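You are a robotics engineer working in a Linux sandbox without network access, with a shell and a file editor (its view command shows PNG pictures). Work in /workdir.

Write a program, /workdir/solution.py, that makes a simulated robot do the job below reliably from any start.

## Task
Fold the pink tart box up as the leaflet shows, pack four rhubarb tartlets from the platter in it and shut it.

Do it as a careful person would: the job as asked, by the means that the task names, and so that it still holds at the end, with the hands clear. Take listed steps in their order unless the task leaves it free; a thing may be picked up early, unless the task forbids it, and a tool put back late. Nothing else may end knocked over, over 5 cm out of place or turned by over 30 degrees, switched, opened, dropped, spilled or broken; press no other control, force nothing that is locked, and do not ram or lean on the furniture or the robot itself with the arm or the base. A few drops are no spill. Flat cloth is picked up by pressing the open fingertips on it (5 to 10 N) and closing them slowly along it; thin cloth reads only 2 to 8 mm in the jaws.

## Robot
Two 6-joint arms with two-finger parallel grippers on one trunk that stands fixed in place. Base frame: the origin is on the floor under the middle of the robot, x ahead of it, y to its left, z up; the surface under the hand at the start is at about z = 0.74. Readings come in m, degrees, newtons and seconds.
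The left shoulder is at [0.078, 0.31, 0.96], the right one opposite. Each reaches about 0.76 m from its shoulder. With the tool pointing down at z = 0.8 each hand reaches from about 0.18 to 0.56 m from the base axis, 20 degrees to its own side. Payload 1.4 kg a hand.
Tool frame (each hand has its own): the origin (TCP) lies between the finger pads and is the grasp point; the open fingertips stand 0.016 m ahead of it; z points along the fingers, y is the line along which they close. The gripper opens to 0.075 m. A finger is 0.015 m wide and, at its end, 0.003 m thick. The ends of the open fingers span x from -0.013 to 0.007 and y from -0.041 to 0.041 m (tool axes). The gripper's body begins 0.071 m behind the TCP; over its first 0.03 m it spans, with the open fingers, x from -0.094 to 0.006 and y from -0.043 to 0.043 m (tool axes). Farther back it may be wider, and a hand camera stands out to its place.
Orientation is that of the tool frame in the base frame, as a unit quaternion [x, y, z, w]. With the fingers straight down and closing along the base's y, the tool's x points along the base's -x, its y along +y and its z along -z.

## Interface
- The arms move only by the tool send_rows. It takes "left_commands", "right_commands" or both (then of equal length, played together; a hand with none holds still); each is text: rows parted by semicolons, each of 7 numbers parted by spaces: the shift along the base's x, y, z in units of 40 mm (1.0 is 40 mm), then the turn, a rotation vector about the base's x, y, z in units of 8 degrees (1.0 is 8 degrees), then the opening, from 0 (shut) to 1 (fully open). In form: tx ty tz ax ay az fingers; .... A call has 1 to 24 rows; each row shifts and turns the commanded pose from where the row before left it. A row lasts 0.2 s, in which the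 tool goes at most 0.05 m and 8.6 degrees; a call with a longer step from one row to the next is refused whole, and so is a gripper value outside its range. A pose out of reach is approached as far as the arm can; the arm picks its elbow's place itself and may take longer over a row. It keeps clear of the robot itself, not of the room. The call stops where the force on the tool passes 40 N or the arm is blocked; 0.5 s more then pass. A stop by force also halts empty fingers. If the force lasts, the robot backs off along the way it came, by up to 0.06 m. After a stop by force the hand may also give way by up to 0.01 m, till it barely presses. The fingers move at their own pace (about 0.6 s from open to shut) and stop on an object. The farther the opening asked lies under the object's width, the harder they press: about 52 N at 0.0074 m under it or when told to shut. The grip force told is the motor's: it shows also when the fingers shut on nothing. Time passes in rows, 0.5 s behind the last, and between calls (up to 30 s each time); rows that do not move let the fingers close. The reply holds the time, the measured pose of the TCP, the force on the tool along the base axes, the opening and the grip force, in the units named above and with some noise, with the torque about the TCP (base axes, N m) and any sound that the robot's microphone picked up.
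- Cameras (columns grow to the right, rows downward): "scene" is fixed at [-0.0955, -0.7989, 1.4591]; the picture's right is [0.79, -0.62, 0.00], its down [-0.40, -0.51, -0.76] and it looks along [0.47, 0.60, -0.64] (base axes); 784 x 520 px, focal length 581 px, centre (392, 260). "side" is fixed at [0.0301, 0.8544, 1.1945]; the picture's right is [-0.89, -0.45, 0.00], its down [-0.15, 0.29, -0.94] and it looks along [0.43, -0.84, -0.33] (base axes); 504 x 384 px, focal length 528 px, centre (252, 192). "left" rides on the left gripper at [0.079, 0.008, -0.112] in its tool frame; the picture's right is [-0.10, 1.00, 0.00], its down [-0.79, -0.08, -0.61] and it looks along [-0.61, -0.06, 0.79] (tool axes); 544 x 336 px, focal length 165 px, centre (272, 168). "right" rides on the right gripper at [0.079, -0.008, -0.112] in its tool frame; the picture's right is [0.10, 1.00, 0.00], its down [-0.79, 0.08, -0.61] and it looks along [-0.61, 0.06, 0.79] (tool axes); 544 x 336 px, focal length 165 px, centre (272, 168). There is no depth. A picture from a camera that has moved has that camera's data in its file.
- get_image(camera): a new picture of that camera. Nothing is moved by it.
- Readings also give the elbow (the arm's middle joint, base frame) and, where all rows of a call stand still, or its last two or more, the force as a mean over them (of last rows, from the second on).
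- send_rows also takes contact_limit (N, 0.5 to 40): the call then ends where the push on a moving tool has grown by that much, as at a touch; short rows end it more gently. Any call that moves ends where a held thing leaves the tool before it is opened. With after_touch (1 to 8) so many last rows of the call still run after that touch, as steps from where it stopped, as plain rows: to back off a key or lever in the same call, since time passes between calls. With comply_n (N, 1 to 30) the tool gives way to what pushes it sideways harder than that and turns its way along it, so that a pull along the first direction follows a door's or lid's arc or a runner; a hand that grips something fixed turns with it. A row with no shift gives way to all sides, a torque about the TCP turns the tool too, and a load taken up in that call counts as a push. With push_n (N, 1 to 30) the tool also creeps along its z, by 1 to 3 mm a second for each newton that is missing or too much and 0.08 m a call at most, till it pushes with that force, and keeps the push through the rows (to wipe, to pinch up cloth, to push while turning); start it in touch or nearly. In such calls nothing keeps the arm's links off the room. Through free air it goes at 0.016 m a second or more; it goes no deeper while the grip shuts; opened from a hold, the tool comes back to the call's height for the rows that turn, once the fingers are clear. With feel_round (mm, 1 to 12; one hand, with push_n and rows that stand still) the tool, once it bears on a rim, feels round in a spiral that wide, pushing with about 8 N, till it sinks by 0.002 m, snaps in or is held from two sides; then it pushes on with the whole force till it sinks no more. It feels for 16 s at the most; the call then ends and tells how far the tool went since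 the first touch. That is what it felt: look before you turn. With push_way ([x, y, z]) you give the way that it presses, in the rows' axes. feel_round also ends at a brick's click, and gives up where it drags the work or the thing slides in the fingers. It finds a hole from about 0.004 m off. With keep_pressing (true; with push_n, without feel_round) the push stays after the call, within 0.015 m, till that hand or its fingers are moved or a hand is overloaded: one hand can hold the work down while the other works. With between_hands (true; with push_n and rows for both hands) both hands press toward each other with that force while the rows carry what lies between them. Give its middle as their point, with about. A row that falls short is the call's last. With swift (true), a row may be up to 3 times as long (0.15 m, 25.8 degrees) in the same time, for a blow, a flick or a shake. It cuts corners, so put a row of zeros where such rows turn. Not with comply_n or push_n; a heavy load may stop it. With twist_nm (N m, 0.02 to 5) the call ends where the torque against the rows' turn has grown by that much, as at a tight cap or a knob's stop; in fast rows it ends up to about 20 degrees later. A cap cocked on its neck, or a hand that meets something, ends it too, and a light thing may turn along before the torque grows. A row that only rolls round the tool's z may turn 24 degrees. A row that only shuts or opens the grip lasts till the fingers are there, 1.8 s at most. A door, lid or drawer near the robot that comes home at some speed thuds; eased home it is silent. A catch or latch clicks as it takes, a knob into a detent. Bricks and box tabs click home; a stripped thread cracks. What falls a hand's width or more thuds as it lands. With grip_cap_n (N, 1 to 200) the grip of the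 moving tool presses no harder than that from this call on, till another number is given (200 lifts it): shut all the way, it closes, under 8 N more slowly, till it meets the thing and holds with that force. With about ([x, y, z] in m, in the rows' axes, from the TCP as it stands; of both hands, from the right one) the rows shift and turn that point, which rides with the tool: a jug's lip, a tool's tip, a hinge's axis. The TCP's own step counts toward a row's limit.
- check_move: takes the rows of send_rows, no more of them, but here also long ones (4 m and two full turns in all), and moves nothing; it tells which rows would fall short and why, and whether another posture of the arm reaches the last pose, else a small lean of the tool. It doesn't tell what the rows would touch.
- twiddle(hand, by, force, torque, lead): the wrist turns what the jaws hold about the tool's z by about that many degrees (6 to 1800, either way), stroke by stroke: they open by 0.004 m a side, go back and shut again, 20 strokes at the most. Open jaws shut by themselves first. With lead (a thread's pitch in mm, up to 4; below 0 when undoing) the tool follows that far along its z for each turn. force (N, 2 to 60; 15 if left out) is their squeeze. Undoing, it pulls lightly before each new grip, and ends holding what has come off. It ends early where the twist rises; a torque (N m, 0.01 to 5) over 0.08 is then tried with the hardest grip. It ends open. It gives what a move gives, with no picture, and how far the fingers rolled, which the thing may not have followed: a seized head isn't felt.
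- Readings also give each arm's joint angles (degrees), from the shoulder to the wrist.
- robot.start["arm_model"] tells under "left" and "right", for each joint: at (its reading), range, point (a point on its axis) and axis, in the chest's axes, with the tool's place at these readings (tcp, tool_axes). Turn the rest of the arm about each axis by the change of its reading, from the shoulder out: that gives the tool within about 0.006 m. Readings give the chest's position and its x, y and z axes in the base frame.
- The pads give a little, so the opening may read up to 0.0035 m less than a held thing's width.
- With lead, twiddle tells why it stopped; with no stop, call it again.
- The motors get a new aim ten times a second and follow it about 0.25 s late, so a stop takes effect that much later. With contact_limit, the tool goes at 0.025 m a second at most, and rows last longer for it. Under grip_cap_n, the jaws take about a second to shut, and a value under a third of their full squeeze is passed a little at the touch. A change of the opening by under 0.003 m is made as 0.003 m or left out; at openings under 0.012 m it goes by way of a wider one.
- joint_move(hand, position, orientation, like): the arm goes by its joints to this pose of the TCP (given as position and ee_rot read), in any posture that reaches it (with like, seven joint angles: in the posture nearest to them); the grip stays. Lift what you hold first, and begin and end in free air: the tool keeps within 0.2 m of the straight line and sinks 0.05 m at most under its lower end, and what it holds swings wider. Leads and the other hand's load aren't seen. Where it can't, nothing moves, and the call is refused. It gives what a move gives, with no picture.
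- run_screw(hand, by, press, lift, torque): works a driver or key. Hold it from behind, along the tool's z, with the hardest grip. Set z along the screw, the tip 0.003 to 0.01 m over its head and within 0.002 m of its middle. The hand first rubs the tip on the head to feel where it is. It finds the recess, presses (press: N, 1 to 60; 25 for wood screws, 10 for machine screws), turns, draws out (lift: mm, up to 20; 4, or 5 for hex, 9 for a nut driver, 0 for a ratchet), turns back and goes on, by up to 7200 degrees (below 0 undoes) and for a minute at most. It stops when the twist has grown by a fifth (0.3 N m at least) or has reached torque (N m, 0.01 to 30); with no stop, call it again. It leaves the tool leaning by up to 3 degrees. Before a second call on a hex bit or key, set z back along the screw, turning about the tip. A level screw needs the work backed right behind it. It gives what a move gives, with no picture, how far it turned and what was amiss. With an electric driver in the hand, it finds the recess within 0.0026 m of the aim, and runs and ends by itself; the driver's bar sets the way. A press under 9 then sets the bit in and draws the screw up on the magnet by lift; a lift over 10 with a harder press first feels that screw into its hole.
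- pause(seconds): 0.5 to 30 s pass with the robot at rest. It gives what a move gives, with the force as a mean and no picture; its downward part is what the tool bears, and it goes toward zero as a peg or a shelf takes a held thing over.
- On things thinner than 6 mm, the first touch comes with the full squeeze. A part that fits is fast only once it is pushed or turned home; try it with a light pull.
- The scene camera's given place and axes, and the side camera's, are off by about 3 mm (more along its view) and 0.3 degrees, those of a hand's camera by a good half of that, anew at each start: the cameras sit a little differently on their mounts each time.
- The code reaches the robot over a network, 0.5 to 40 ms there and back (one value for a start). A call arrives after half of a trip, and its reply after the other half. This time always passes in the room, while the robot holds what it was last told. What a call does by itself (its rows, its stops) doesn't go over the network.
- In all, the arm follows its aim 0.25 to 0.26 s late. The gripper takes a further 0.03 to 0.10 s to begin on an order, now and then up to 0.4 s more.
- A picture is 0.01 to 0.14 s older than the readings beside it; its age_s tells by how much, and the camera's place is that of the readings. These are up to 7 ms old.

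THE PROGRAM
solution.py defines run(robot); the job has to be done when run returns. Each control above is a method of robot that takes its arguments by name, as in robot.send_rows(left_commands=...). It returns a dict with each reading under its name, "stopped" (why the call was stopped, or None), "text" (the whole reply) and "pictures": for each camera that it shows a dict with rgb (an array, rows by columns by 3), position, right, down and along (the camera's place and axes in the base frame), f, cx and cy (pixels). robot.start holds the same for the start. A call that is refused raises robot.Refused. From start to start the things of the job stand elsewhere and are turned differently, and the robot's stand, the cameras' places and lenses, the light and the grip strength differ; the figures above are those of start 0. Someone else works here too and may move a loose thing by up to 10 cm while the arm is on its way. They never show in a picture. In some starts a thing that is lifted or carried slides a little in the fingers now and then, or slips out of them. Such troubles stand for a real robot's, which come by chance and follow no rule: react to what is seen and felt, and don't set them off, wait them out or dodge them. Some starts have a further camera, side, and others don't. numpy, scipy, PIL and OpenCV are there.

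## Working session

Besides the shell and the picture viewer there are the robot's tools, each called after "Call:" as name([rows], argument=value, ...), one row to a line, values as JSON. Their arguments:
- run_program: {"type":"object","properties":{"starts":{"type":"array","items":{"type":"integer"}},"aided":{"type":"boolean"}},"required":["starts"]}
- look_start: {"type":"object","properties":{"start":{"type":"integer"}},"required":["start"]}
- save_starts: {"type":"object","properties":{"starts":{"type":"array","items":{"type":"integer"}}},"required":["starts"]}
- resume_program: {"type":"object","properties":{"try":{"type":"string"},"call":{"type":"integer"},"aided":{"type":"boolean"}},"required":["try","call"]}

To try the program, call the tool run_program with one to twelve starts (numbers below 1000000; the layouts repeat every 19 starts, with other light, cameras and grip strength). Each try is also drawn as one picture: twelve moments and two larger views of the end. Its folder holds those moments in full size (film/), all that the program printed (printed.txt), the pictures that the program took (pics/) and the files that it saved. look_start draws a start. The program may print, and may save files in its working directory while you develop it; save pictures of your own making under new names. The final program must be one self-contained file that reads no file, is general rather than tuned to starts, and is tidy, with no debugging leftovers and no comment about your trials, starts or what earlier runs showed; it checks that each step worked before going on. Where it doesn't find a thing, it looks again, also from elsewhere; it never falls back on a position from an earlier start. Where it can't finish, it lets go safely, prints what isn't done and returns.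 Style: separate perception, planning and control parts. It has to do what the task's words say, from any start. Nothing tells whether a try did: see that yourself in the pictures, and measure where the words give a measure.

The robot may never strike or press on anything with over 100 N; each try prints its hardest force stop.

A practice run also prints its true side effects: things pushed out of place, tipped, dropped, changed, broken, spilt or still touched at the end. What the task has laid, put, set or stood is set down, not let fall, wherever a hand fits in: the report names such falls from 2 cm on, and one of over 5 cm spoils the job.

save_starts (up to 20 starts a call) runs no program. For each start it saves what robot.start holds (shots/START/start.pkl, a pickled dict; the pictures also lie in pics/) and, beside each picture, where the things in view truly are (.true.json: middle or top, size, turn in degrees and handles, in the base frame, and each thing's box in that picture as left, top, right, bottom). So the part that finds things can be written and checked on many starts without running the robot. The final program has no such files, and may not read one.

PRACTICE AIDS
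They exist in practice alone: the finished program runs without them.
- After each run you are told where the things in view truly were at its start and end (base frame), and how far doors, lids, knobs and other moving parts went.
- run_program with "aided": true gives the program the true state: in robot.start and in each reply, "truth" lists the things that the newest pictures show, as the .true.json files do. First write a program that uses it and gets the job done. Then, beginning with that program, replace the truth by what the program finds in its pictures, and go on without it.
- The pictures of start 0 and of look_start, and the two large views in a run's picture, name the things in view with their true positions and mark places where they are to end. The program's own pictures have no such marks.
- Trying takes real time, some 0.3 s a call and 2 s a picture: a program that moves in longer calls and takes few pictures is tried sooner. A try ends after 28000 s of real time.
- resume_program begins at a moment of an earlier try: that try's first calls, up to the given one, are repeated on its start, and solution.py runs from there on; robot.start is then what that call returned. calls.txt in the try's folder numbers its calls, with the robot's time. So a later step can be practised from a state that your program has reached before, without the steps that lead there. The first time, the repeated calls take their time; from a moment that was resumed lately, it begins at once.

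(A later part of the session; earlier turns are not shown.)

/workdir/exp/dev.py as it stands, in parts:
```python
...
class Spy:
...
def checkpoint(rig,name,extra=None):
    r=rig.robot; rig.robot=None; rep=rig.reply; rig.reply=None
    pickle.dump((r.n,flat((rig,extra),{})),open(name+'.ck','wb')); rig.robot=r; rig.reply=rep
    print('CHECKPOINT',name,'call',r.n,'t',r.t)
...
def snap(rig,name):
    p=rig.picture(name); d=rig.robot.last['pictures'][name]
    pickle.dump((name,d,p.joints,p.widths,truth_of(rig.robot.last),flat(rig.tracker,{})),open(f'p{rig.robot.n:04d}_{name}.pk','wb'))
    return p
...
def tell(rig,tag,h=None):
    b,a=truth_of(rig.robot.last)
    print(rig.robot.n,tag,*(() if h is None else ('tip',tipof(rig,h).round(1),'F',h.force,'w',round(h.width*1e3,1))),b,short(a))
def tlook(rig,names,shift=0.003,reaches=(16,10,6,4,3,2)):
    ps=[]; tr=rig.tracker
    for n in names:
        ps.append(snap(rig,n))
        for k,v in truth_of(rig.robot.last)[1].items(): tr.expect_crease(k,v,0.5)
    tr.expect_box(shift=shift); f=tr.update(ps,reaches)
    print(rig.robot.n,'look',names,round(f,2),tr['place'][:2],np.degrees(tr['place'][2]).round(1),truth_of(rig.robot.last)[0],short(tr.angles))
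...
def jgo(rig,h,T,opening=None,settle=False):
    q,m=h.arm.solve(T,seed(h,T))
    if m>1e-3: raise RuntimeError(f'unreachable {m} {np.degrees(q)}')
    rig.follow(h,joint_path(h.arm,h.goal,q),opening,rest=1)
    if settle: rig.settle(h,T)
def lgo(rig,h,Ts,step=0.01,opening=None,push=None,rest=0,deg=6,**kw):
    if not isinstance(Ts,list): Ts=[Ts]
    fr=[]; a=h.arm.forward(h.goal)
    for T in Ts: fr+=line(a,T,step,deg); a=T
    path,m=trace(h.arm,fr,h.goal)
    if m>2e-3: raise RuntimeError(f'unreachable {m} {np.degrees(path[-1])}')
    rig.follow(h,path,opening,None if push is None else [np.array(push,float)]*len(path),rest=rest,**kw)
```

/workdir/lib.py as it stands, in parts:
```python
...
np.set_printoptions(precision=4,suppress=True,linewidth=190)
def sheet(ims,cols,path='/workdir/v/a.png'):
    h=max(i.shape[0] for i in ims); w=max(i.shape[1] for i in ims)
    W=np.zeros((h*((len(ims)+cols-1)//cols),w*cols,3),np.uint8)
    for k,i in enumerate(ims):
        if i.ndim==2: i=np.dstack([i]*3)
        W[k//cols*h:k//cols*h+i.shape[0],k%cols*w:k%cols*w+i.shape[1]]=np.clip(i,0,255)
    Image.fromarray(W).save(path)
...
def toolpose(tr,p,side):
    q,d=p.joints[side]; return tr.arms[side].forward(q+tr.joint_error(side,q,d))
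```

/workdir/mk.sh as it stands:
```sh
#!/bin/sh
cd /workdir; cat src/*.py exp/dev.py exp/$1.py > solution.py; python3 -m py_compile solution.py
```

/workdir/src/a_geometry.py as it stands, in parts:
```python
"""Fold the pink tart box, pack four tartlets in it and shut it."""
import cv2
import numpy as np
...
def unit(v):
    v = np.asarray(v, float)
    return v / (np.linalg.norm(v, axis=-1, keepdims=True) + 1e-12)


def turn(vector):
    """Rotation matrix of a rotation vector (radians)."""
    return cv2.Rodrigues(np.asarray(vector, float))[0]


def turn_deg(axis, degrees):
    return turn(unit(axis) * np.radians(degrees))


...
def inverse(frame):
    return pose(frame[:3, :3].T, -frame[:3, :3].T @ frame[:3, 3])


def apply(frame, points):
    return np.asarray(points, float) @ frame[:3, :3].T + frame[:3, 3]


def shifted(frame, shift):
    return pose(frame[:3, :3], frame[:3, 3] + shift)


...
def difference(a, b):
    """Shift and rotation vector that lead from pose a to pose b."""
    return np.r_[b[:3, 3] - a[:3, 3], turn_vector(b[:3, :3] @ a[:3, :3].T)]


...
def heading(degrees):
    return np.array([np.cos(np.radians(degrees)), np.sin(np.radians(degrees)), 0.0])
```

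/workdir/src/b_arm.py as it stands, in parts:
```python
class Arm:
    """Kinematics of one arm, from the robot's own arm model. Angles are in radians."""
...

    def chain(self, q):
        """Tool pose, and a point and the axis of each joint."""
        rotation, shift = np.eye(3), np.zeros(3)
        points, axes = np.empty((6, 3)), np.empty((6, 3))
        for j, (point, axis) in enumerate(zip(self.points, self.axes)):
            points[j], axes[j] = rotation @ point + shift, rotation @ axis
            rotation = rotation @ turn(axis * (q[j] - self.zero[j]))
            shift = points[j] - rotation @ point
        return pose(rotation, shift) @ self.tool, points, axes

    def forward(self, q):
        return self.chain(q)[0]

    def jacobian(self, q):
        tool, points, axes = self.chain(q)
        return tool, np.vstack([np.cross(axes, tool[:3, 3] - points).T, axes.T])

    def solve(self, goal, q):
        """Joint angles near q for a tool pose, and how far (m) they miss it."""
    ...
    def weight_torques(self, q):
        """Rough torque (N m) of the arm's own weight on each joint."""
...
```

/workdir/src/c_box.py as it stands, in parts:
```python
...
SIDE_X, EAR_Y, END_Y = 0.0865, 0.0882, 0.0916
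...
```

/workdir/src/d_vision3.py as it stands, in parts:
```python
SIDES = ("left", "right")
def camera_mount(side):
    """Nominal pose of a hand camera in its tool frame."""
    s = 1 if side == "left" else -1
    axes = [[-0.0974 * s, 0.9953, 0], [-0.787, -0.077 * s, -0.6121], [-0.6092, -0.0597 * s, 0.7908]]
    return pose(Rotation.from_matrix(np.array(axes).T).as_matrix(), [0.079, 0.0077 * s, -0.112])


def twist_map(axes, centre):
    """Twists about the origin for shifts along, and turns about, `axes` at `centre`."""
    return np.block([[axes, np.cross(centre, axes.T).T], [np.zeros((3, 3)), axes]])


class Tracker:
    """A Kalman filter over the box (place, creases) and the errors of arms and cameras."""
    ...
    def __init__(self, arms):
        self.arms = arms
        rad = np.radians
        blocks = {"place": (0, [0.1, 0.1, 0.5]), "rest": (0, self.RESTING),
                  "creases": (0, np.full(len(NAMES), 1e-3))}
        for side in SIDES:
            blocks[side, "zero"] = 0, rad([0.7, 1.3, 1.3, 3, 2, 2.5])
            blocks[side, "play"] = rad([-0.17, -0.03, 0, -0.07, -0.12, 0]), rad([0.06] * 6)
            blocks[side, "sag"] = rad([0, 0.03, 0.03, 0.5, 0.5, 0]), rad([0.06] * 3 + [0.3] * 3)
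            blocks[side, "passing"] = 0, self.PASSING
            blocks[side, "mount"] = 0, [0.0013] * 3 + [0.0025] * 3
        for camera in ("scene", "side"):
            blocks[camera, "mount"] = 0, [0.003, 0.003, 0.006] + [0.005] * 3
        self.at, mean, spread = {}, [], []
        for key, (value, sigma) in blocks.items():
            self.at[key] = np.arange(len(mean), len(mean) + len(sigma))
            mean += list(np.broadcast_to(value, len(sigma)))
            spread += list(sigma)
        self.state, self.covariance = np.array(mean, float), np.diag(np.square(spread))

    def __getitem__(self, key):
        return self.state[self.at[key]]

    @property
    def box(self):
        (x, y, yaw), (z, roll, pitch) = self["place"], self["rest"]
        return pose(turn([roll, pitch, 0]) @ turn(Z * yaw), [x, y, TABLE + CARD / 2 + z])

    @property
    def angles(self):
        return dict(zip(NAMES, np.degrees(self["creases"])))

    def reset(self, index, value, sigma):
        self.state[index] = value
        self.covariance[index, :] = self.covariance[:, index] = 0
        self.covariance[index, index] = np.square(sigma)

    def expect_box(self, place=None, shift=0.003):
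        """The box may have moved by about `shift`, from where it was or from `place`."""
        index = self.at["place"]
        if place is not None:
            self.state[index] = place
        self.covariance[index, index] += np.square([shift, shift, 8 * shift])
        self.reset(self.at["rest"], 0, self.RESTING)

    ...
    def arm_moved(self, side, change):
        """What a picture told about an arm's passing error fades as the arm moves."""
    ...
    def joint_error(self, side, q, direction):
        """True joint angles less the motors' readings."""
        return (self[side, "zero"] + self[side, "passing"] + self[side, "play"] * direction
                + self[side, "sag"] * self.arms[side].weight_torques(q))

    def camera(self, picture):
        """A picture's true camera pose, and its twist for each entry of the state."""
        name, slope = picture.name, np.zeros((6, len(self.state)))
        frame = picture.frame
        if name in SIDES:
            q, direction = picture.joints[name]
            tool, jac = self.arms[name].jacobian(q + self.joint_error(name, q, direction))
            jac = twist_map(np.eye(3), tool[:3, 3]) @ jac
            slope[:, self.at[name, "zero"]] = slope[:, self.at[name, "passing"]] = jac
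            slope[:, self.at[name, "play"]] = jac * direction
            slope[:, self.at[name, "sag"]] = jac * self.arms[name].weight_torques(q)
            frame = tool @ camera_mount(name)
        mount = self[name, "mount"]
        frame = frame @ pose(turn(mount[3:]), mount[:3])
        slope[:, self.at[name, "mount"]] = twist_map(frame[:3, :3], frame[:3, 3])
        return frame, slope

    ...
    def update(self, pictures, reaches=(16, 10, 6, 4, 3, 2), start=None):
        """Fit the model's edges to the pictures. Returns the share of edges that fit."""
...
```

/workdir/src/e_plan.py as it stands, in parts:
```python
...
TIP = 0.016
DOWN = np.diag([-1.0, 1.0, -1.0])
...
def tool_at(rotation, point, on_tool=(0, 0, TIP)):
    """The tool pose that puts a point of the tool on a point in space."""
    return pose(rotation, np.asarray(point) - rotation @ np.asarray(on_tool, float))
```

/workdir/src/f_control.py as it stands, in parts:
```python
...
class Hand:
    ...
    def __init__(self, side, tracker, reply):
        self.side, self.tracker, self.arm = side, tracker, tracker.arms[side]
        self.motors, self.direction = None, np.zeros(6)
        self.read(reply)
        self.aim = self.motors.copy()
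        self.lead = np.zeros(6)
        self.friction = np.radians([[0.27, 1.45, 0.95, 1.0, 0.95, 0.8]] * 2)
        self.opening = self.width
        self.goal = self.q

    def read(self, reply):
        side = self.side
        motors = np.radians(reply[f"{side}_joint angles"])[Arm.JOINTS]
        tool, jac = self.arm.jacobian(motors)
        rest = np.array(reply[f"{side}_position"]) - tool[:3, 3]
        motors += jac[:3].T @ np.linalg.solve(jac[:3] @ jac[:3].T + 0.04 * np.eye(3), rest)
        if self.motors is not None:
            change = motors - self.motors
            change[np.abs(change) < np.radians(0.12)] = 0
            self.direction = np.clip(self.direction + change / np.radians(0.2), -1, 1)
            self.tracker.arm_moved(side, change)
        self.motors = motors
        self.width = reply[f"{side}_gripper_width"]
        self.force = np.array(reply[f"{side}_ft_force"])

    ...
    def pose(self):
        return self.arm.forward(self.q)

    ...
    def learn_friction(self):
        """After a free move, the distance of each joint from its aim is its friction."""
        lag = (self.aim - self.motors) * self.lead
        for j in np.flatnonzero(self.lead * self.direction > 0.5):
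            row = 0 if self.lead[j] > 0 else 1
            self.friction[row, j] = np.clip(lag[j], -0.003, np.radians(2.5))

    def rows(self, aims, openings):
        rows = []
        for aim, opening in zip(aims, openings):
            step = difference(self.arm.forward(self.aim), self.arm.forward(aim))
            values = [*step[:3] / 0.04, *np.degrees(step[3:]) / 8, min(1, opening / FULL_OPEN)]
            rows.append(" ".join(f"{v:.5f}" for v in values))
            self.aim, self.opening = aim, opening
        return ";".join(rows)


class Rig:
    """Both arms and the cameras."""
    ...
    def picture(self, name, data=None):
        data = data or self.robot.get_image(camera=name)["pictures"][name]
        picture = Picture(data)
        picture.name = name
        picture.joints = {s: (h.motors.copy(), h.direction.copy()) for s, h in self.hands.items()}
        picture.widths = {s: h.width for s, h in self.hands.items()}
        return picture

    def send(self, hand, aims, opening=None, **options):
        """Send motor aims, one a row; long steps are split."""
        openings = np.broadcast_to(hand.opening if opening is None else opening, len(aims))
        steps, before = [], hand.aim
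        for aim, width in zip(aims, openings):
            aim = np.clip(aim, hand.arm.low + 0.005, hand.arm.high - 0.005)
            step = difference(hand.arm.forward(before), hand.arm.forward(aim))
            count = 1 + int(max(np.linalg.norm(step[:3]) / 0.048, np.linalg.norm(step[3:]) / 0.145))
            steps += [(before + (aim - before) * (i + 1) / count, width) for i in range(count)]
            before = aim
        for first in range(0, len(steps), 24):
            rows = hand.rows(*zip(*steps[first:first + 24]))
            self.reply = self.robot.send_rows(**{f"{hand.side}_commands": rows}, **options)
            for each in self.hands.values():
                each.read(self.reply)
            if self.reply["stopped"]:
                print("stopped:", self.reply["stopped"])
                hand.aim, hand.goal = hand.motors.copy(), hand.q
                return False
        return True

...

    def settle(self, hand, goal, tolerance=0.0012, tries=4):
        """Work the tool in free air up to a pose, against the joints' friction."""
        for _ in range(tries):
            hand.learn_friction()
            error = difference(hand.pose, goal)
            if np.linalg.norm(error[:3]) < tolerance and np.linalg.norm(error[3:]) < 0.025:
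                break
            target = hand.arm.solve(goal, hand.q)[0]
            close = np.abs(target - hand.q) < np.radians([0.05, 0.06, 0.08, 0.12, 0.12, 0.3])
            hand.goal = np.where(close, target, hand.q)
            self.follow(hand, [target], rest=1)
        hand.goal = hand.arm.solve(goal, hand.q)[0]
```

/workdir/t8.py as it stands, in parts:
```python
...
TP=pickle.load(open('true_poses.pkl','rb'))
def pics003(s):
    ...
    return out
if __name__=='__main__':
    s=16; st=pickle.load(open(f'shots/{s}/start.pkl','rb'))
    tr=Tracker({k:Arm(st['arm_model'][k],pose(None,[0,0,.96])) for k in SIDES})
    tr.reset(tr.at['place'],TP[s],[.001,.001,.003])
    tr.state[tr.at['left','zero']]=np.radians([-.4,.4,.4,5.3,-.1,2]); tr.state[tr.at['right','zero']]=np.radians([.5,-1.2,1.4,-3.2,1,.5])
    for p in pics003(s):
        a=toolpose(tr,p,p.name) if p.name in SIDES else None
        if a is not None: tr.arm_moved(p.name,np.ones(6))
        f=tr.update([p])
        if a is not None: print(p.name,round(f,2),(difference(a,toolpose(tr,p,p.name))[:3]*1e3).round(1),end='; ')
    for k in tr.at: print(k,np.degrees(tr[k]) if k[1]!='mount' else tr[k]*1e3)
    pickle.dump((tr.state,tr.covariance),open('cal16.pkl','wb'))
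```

```bash
cd /workdir; python3 - <<'E'
s=open('src/d_vision3.py').read()
s=s.replace('''            blocks[side, "zero"] = 0, rad([0.7, 1.3, 1.3, 3, 2, 2.5])
            blocks[side, "play"] = rad([-0.17, -0.03, 0, -0.07, -0.12, 0]), rad([0.06] * 6)
            blocks[side, "sag"] = rad([0, 0.03, 0.03, 0.5, 0.5, 0]), rad([0.06] * 3 + [0.3] * 3)
''','''            blocks[side, "foot"] = 0, [0.02, 0.006, 0.008, *rad([0.7, 0.9, 0.2])]
            blocks[side, "zero"] = 0, rad([0.5, 0.9, 0.9, 3.5, 1.5, 2.5])
            blocks[side, "play"] = -rad([0.17, 0.11, 0.05, 0.1, 0.09, 0.02]), rad([0.04] * 6)
            blocks[side, "sag"] = rad([0, 0.06, 0.04, 0.5, 0.7, 0]), rad([0.03] * 3 + [0.25] * 3)
''')
s=s.replace('''np.diag(np.square(spread))
''','''np.diag(np.square(spread))
        for side in SIDES:
            self.bound_tool_error(side)

    def bound_tool_error(self, side):
        """Whatever the joints' errors, the tool is read to within a centimetre or so."""
        tool, slope = self.tool(side, np.radians([0, 25, 100, 55, 90, 0]), np.zeros(6))
        slope = (twist_map(np.eye(3), -tool[:3, 3]) @ slope)[:3]
        cross = self.covariance @ slope.T
        self.covariance -= cross @ np.linalg.solve(slope @ cross + 0.008 ** 2 * np.eye(3), cross.T)
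''')
a=s.index('    def camera(self, picture)'); b=s.index('        mount = self[name, "mount"]')
s=s[:a]+'''    def arm(self, side):
        """An arm as it truly stands."""
        foot, arm = self[side, "foot"], self.arms[side]
        centre = arm.points[0]
        return arm.displaced(pose(turn(foot[3:]), centre + foot[:3]) @ pose(None, -centre))

    def tool(self, side, q, direction):
        """A tool's true pose for motor readings, and its twist for each entry of the state."""
        arm, slope = self.arm(side), np.zeros((6, len(self.state)))
        tool, jac = arm.jacobian(q + self.joint_error(side, q, direction))
        jac = twist_map(np.eye(3), tool[:3, 3]) @ jac
        slope[:, self.at[side, "foot"]] = twist_map(np.eye(3), arm.points[0])
        slope[:, self.at[side, "zero"]] = slope[:, self.at[side, "passing"]] = jac
        slope[:, self.at[side, "play"]] = jac * direction
        slope[:, self.at[side, "sag"]] = jac * arm.weight_torques(q)
        return tool, slope

    def camera(self, picture):
        """A picture's true camera pose, and its twist for each entry of the state."""
        name, frame, slope = picture.name, picture.frame, np.zeros((6, len(self.state)))
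        if name in SIDES:
            tool, slope = self.tool(name, *picture.joints[name])
            frame = tool @ camera_mount(name)
'''+s[b:]
open('src/d_vision3.py','w').write(s)
s=open('src/b_arm.py').read()
s=s.replace('''    def chain(self, q):''','''    def displaced(self, motion):
        arm = copy.copy(self)
        arm.points, arm.axes = apply(motion, self.points), self.axes @ motion[:3, :3].T
        arm.tool = motion @ self.tool
        return arm

    def chain(self, q):''')
s+='''def block(xs, ys, zs):
    return np.array([(x, y, z) for x in xs for y in ys for z in zs])


def gripper_hulls(width):
    """Corners of the gripper's convex parts in the tool frame."""
    blade = [(0.002, 0.016, 0.003), (-0.009, 0.016, 0.003), (0.008, -0.058, 0.028),
             (-0.045, -0.027, 0.018), (-0.06, -0.058, 0.028)]
    heel = [(0.008, -0.05, 0.028), (0.008, -0.064, 0.028), (-0.098, -0.05, 0.028),
            (-0.098, -0.064, 0.028), (-0.06, -0.038, 0.02)]
    hulls = [np.array([(x, s * (width / 2 + y), z) for x, z, thick in part for y in (0, thick)])
             for part in (blade, heel) for s in (-1, 1)]
    hulls.append(block((-0.095, 0.006), (-0.048, 0.048), (-0.088, -0.055)))
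    hulls.append(np.array([0.03 * heading(a) + (-0.044, 0, z)
                           for a in range(0, 360, 30) for z in (-0.085, -0.2)]))
    return hulls


'''
open('src/b_arm.py','w').write(s)
s=open('src/a_geometry.py').read().replace('import cv2','import copy\n\nimport cv2'); open('src/a_geometry.py','w').write(s)
s=open('src/f_control.py').read()
s=s.replace('self.side, self.tracker, self.arm = side, tracker, tracker.arms[side]','self.side, self.tracker, self.model = side, tracker, tracker.arms[side]')
s=s.replace('self.arm.jacobian(motors)','self.model.jacobian(motors)').replace('difference(self.arm.forward(self.aim), self.arm.forward(aim))','difference(self.model.forward(self.aim), self.model.forward(aim))')
s=s.replace('np.clip(aim, hand.arm.low + 0.005, hand.arm.high - 0.005)','np.clip(aim, hand.model.low + 0.005, hand.model.high - 0.005)').replace('hand.arm.forward(before), hand.arm.forward(aim)','hand.model.forward(before), hand.model.forward(aim)')
s=s.replace('''    @property
    def q(self):''','''    @property
    def arm(self):
        return self.tracker.arm(self.side)

    @property
    def q(self):''')
s=s.replace('''            self.friction[row, j] = np.clip(lag[j], -0.003, np.radians(2.5))''','''            self.friction[row, j] += 0.4 * (np.clip(lag[j], -0.003, 0.045) - self.friction[row, j])''')
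a=s.index('    def settle(')
s=s[:a]+'''    def settle(self, hand, goal, tolerance=0.0018, tries=4):
        """Work the fingertips in free air up to a pose; the sticky big joints move least."""
        for _ in range(tries):
            hand.learn_friction()
            tool, jac = hand.arm.jacobian(hand.q)
            error = apply(goal, TIP * Z) - apply(tool, TIP * Z)
            if np.linalg.norm(error) < tolerance:
                break
            hand.goal = hand.q
            if np.linalg.norm(error) > 0.007:
                target = hand.arm.solve(goal, hand.q)[0]
            else:
                ease = np.array([0.3, 0, 0.6, 1, 1, 0])
                step = ease * (jac[:3].T @ np.linalg.solve(
                    jac[:3] * ease @ jac[:3].T + 3e-4 * np.eye(3), error))
                target = hand.q + step * (np.abs(step) > np.radians(0.08))
            self.nudge(hand, target - hand.q)
        hand.goal = hand.q

    def nudge(self, hand, change):
        lead = np.where(change != 0, np.sign(change), hand.lead)
        fresh = hand.motors + change + np.where(lead > 0, *hand.friction) * lead
        self.send(hand, [np.where(change != 0, fresh, hand.aim)] * 2)
        hand.lead = lead


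'''
s=s.replace('''            if self.reply["stopped"]:
                print("stopped:", self.reply["stopped"])''','''            if self.reply["stopped"] or "out of reach" in self.reply["text"]:''')
open('src/f_control.py','w').write(s)
s=open('lib.py').read().replace("return tr.arms[side].forward(q+tr.joint_error(side,q,d))","return tr.tool(side,q,d)[0]"); open('lib.py','w').write(s)
s=open('t8.py').read()
s=s[:s.index("if __name__")]+'''if __name__=='__main__':
  for s in (11,13,16):
    st=pickle.load(open(f'shots/{s}/start.pkl','rb'))
    tr=Tracker({k:Arm(st['arm_model'][k],pose(None,[0,0,.96])) for k in SIDES})
    tr.reset(tr.at['place'],TP[s],[.01,.01,.03]); seen=set(); print()
    for p in pics003(s):
        a=toolpose(tr,p,p.name) if p.name in SIDES else None
        if a is not None: tr.arm_moved(p.name,np.ones(6))
        tr.expect_box(shift=0); b=tr.box
        f=tr.update([p],(16,10,6,4,3,2) if p.name in seen else (40,30,20,16,10,6,4,3,2)); seen.add(p.name)
        if a is not None: print(p.name[0],round(f,2),(np.linalg.norm(difference(inverse(b)@a,inverse(tr.box)@toolpose(tr,p,p.name))[:3])*1e3).round(1),end='; ')
    print(tr['place']-TP[s])
  for k in tr.at: print(k,np.degrees(tr[k]) if k[1] not in('mount','foot') else tr[k]*1e3)
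  pickle.dump((tr.state,tr.covariance),open('cal16.pkl','wb'))
'''
open('t8.py','w').write(s)
E
python3 t8.py
```

```text
r 0.71 3.1; r 0.6 1.6; r 0.8 2.0; r 0.53 1.2; r 0.66 1.7; r 0.73 0.6; r 0.74 0.8; r 0.74 0.6; r 0.8 0.4; r 0.42 0.8; r 0.87 0.7; r 0.83 0.4; r 0.7 0.6; r 0.69 0.9; r 0.76 1.0; r 0.64 0.7; r 0.64 1.3; r 0.69 0.7; r 0.71 0.8; r 0.92 1.3; r 0.74 0.5; r 0.75 2.1; l 0.42 7.9; l 0.81 2.4; l 0.55 3.8; l 0.64 0.7; l 0.65 0.7; l 0.5 0.8; l 0.59 0.4; l 0.34 2.5; l 0.36 1.5; l 0.56 0.6; l 0.82 1.5; l 0.73 0.6; l 0.52 0.8; l 0.4 0.7; l 0.27 0.7; l 0.37 0.6; l 0.54 1.1; l 0.22 0.2; l 0.31 1.3; l 0.39 0.3; l 0.36 0.7; l 0.41 0.7; [-0.0021 -0.0004  0.004 ]

r 0.71 6.9; r 0.9 7.6; r 0.32 1.5; r 0.79 1.8; r 0.54 1.3; r 0.75 0.6; r 0.76 2.9; r 0.67 0.8; r 0.78 1.0; r 0.46 0.7; r 0.76 0.9; r 0.73 0.2; r 0.69 1.1; r 0.49 0.2; r 0.8 0.3; r 0.69 0.4; r 0.63 1.6; r 0.78 1.2; r 0.76 0.4; r 0.94 0.5; r 0.73 0.8; r 0.7 1.8; l 0.36 4.6; l 0.4 2.5; l 0.81 2.4; l 0.53 0.6; l 0.49 0.7; l 0.77 1.1; l 0.65 0.9; l 0.66 0.7; l 0.55 0.9; l 0.66 1.0; l 0.62 1.0; l 0.49 2.3; l 0.57 2.0; l 0.56 0.6; l 0.81 0.4; l 0.76 0.8; l 0.51 0.8; l 0.55 0.7; l 0.5 0.8; l 0.39 0.7; l 0.52 0.8; l 0.55 1.1; [-0.0031  0.0016  0.0021]

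r 0.66 11.5; r 0.91 4.2; r 0.41 3.2; r 0.84 2.6; r 0.67 0.7; r 0.78 1.3; r 0.84 1.7; r 0.73 1.2; r 0.77 0.7; r 0.38 0.5; r 0.76 0.7; r 0.8 0.5; r 0.73 0.5; r 0.71 1.8; r 0.84 1.3; r 0.79 0.3; r 0.8 1.4; r 0.68 1.0; r 0.64 1.0; r 0.94 1.0; r 0.75 0.6; r 0.77 1.6; l 0.55 17.1; l 0.44 2.0; l 0.9 1.5; l 0.53 0.8; l 0.59 2.9; l 0.66 1.1; l 0.64 0.6; l 0.61 1.4; l 0.67 2.2; l 0.65 1.6; l 0.63 0.6; l 0.69 0.4; l 0.54 0.6; l 0.43 1.7; l 0.44 0.8; l 0.41 1.8; l 0.56 2.3; l 0.8 1.9; l 0.77 1.2; l 0.55 1.5; l 0.57 1.4; l 0.38 0.6; [-0.0029  0.001  -0.0042]
place [20.7495 -2.5755 10.2916]
rest [-0.0003  0.0095  0.0056]
creases [ 0.      0.0048 -0.0035 -0.0043  0.0573  0.02   -0.0266  0.0019  0.0147 -0.0013  0.0011 -0.0575  0.0084  0.0067  0.0442]
('left', 'foot') [ 24.3562   4.1811  -4.3637   0.9695 -15.8472  -0.4606]
('left', 'zero') [ 0.1761  0.1843 -0.0838  5.8761 -0.6591  2.2573]
('left', 'play') [-0.1413 -0.1226 -0.0037 -0.1061 -0.0773 -0.031 ]
('left', 'sag') [-0.0023  0.0556  0.039   0.4514  0.4984  0.    ]
('left', 'passing') [-0.0012 -0.0169 -0.0067 -0.0014  0.0035 -0.0223]
('left', 'mount') [ 0.8711  0.4819 -1.1881 -1.4807  2.4419  1.2298]
('right', 'foot') [-12.7371   1.1622   0.4727   5.1833 -14.7883   0.232 ]
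('right', 'zero') [ 0.0755 -0.1361  0.2524 -3.1347  0.8038  0.3115]
('right', 'play') [-0.1645 -0.0797 -0.056  -0.1096 -0.0934 -0.0122]
('right', 'sag') [ 0.0008  0.059   0.0415  0.4387  0.8174 -0.    ]
('right', 'passing') [ 0.0003 -0.0391 -0.0501 -0.0521  0.0693 -0.1281]
('right', 'mount') [ 0.104  -0.6748 -0.0608 -1.3222 -1.1235 -0.8767]
('scene', 'mount') [ 0.1735  1.1124  5.159  -6.8678 -0.9361 -4.2244]
('side', 'mount') [ 0.5579 -1.9496  1.2589 -2.1343  2.982   1.8494]
```

```bash
cd /workdir; cat >> exp/dev.py <<'E'
def fingertip(w,s): return np.array([-0.0035,s*w/2,TIP])
def hold(rig,h,xy,yaw,tilt,F=8,opening=0):
    tr=rig.tracker
    p=apply(tr.box,[*xy,0.003]); rad=unit((p-h.arm.points[0])*[1,1,0])
    T=tool_at(turn_deg(np.cross(rad,Z),tilt)@turn_deg(Z,yaw)@DOWN,p); jgo(rig,h,shifted(T,.07*Z),opening)
    lgo(rig,h,shifted(T,.005*Z),.015); lgo(rig,h,T,.002,push=-F*Z,rest=1); tell(rig,'held',h)
E
cat > exp/e4.py <<'E'
def run(robot):
    rig=Rig(Spy(robot)); tr=rig.tracker; L,R=rig.hands['left'],rig.hands['right']
    tr.state,tr.covariance=pickle.load(open('/workdir/cal16.pkl','rb'))
    for h in (L,R): h.goal=h.q
    hold(rig,L,(0.03,0.07),-70,30,10,0.05)
    B=tr.box; w=0.04
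    Rm=turn_deg(Y,-15)@turn_deg(Z,90)@DOWN   # tool x=-Y, tool y=-X
    at=lambda x,z,y=-0.04: B@tool_at(Rm,[x,y,z],fingertip(w,1))
    jgo(rig,R,at(-0.147,0.03),w); lgo(rig,R,at(-0.147,0.008)); rig.settle(R,at(-0.147,0.008)); tlook(rig,['right']); B=tr.box; R.goal=R.q
    tell(rig,'above',R)
    checkpoint(rig,'above')
    lgo(rig,R,at(-0.147,-0.001),.002,push=-2*Z); tell(rig,'down',R)
    lgo(rig,R,at(-0.137,-0.001),.002,push=-1*Z); tell(rig,'in',R)
    lgo(rig,R,at(-0.135,-0.001),.002,push=B[:3,:3]@[4,0,0]); tell(rig,'in',R); snap(rig,'right')
    for a in (5,10,20,30,45,60):
        c,s=np.cos(np.radians(a)),np.sin(np.radians(a))
        lgo(rig,R,at(-SIDE_X-0.049*c,0.049*s-0.001),.002,push=B[:3,:3]@[3,0,0]); tell(rig,f'lift{a}',R)
        if a in(20,60): snap(rig,'right'); tell(rig,'pic')
    snap(rig,'left'); snap(rig,'side')
    checkpoint(rig,'lifted')
E
./mk.sh e4
cat > vp.py <<'E'
import sys,glob,re
from PIL import Image
d=sorted(glob.glob(f'/workdir/runs/{int(sys.argv[1].split("_")[0]):03d}_start'+(sys.argv[1].split("_")[1] if '_' in sys.argv[1] else '*')))[0]
fs=sorted(glob.glob(d+'/p0*.pk'))
if len(sys.argv)>2:
    want=set()
    for a in sys.argv[2:]:
        a=a.split('-'); want|=set(range(int(a[0]),int(a[-1])+1))
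    fs=[f for f in fs if int(re.search(r'p(\d+)_',f.split('/')[-1]).group(1)) in want]
import pickle,numpy as np,cv2
ims=[]
for f in fs:
    name,dd=pickle.load(open(f,'rb'))[:2]; im=dd['rgb']
    if name in('left','right'): im=im[::-1,::-1]
    im=(255*(im/255)**0.75).astype('u1')
    sc=min(600/im.shape[1],380/im.shape[0]); im=cv2.resize(im,None,fx=sc,fy=sc,interpolation=cv2.INTER_CUBIC)
    cv2.putText(im,f.split('/')[-1][1:-3],(5,18),0,.6,(255,255,0),2); ims.append(im)
cols=3 if len(ims)!=4 else 2; cols=min(cols,len(ims)); W=np.zeros((380*((len(ims)+cols-1)//cols),600*cols,3),'u1')
for k,i in enumerate(ims): W[k//cols*380:k//cols*380+i.shape[0],k%cols*600:k%cols*600+i.shape[1]]=i
Image.fromarray(W).save('/workdir/v/a.png')
E
```

```text
(no output)
```

Call:
run_program(starts=[16], aided=true)

```text
start 16: the program ran to its end; ended at 45 s after 25 calls; force stops 0; side effects: none; picture: runs/006_start16/film.png
truly, at the start (base frame, m): pink tart box middle [0.365, -0.046, 0.741], turned -169.0 degrees; rhubarb tartlet middle [0.386, 0.232, 0.76], turned -79.0 degrees; pink tart box inside top [0.365, -0.047, 0.743], turned -169.0 degrees; rhubarb tartlet middle [0.37, 0.319, 0.76], turned -42.0 degrees; rhubarb tartlet middle [0.294, 0.215, 0.76], turned -5.0 degrees; rhubarb tartlet middle [0.278, 0.302, 0.76], turned 32.0 degrees; pink tart box right front ear middle [0.233, 0.049, 0.741], turned to -0.0 degrees (shut 90.0, open 0.0); pink tart box front wall middle [0.343, 0.069, 0.741], turned to -0.0 degrees (shut 90.0, open 0.0); pink tart box wall top middle [0.338, 0.097, 0.741], turned to -0.0 degrees (shut 90.0, open 0.0); pink tart box inner wall middle [0.333, 0.124, 0.741], turned to 0.0 degrees (shut 90.0, open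 0.0); pink tart box right side middle [0.255, -0.066, 0.741], turned to 0.0 degrees (shut 90.0, open 0.0); platter middle [0.332, 0.267, 0.744], turned 101.0 degrees; pink tart box left front ear middle [0.453, 0.09, 0.741], turned to -0.0 degrees (shut 90.0, open 0.0); pink tart box left side middle [0.474, -0.025, 0.741], turned to 0.0 degrees (shut 90.0, open 0.0); pink tart box right back ear middle [0.276, -0.18, 0.741], turned to 0.0 degrees (shut 90.0, open 0.0); pink tart box back wall middle [0.386, -0.161, 0.741], turned to -0.0 degrees (shut 90.0, open 0.0)
truly, at the end (base frame, m): pink tart box middle [0.368, -0.045, 0.742], turned -170.0 degrees; rhubarb tartlet middle [0.386, 0.232, 0.76], turned -79.0 degrees; pink tart box inside top [0.369, -0.047, 0.743], turned -170.0 degrees; rhubarb tartlet middle [0.37, 0.319, 0.76], turned -42.0 degrees; rhubarb tartlet middle [0.294, 0.215, 0.76], turned -5.0 degrees; rhubarb tartlet middle [0.278, 0.302, 0.76], turned 32.0 degrees; pink tart box right side middle [0.259, -0.065, 0.742], turned to -0.0 degrees (shut 90.0, open 0.0); pink tart box inner wall middle [0.338, 0.125, 0.742], turned to -0.0 degrees (shut 90.0, open 0.0); pink tart box right back ear middle [0.279, -0.179, 0.742], turned to 0.0 degrees (shut 90.0, open 0.0); pink tart box wall top middle [0.343, 0.098, 0.742], turned to -0.0 degrees (shut 90.0, open 0.0); pink tart box left front ear middle [0.457, 0.09, 0.742], turned to 0.0 degrees (shut 90.0, open 0.0); pink tart box front wall middle [0.348, 0.07, 0.742], turned to 0.0 degrees (shut 90.0, open 0.0); platter middle [0.332, 0.267, 0.744], turned 101.0 degrees; pink tart box back wall middle [0.389, -0.16, 0.742], turned to -0.0 degrees (shut 90.0, open 0.0); pink tart box right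 front ear middle [0.238, 0.051, 0.742], turned to 0.0 degrees (shut 90.0, open 0.0); pink tart box right lid wing middle [0.31, -0.291, 0.741], turned to 0.0 degrees (shut 90.0, open 0.0)
truly, parts that move: pink tart box right front ear turns from 90 (shut) to 0 (open) degrees: -0 at the start, -0 to -0 on the way, 0 at the end; pink tart box front wall turns from 90 (shut) to 0 (open) degrees: -0 at the start, -0 to -0 on the way, 0 at the end; pink tart box wall top turns from 90 (shut) to 0 (open) degrees: -0 at the start, -0 to -0 on the way, -0 at the end; pink tart box inner wall turns from 90 (shut) to 0 (open) degrees: 0 at the start, 0 to 0 on the way, -0 at the end; pink tart box right side turns from 90 (shut) to 0 (open) degrees: 0 at the start, 0 to 0 on the way, -0 at the end; pink tart box left front ear turns from 90 (shut) to 0 (open) degrees: -0 at the start, -0 to -0 on the way, 0 at the end; pink tart box left side turns from 90 (shut) to 0 (open) degrees: 0 at the start, 0 to 0 on the way, 0 at the end; pink tart box right back ear turns from 90 (shut) to 0 (open) degrees: 0 at the start, 0 to 0 on the way, 0 at the end
   ! 1 left hand out of reach, approached as far as the arm can row 8 (row 8: the arm would meet the other arm; short by 0.029 m and 5.0 degrees)
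   ! 2 left hand out of reach, approached as far as the arm can row 1 (row 1: the arm would meet the other arm; short by 0.019 m and 6.0 degrees)
6 held tip [ 69.6 204.6  50.3] F [0.2 0.9 0.8] w 49.9 [0.365, -0.046, 0.741, 11.0, 0] 
   ! 7 right hand out of reach, approached as far as the arm can row 1 (row 1: the arm would meet the other arm; short by 0.004 m and 5.0 degrees)
11 look ['right'] 0.67 [ 0.3614 -0.0462] 10.3 [0.365, -0.046, 0.741, 11.0, 0] 
11 above tip [-125.4  -41.7   13.5] F [ 0.3  0.1 -1.9] w 40.0 [0.365, -0.046, 0.741, 11.0, 0] 
CHECKPOINT above call 11 t 31.7
   ! 12 right hand out of reach, approached as far as the arm can row 1 (row 1: the arm would meet the robot's body; short by 0.007 m and 1.0 degrees)
12 down tip [-126.5  -40.1   12. ] F [0.6 0.4 1.3] w 40.0 [0.365, -0.046, 0.741, 11.0, 0] 
13 in tip [-127.7  -38.8    4.8] F [-6.7 -0.2 17.1] w 40.0 [0.365, -0.046, 0.741, 11.0, 0] 
14 in tip [-126.2  -37.9    4.7] F [-10.4  -0.2  15.9] w 40.3 [0.365, -0.046, 0.741, 11.0, 0] 
16 lift5 tip [-113.4  -39.1    7.1] F [ 0.  0. -2.] w 40.0 [0.368, -0.045, 0.742, 10.0, 0] 
17 lift10 tip [-110.8  -37.5   10.2] F [-1.1  0.5 -1.3] w 40.0 [0.368, -0.045, 0.742, 10.0, 0] 
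18 lift20 tip [-102.5  -32.1   19.9] F [-0.9  0.  -1.7] w 40.0 [0.368, -0.045, 0.742, 10.0, 0] 
19 pic [0.368, -0.045, 0.742, 10.0, 0] 
20 lift30 tip [-98.6 -32.1  27. ] F [-0.7  0.5 -1.7] w 40.0 [0.368, -0.045, 0.742, 10.0, 0] 
21 lift45 tip [-91.  -32.9  37.8] F [-0.4 -0.6 -1.9] w 40.0 [0.368, -0.045, 0.742, 10.0, 0] 
22 lift60 tip [-79.4 -33.6  47.1] F [-1.1  0.3 -2. ] w 40.0 [0.368, -0.045, 0.742, 10.0, 0] 
23 pic [0.368, -0.045, 0.742, 10.0, 0] 
CHECKPOINT lifted call 25 t 44.7
```

```bash
cd /workdir; python3 vp.py 6
```

```text
(no output)
```

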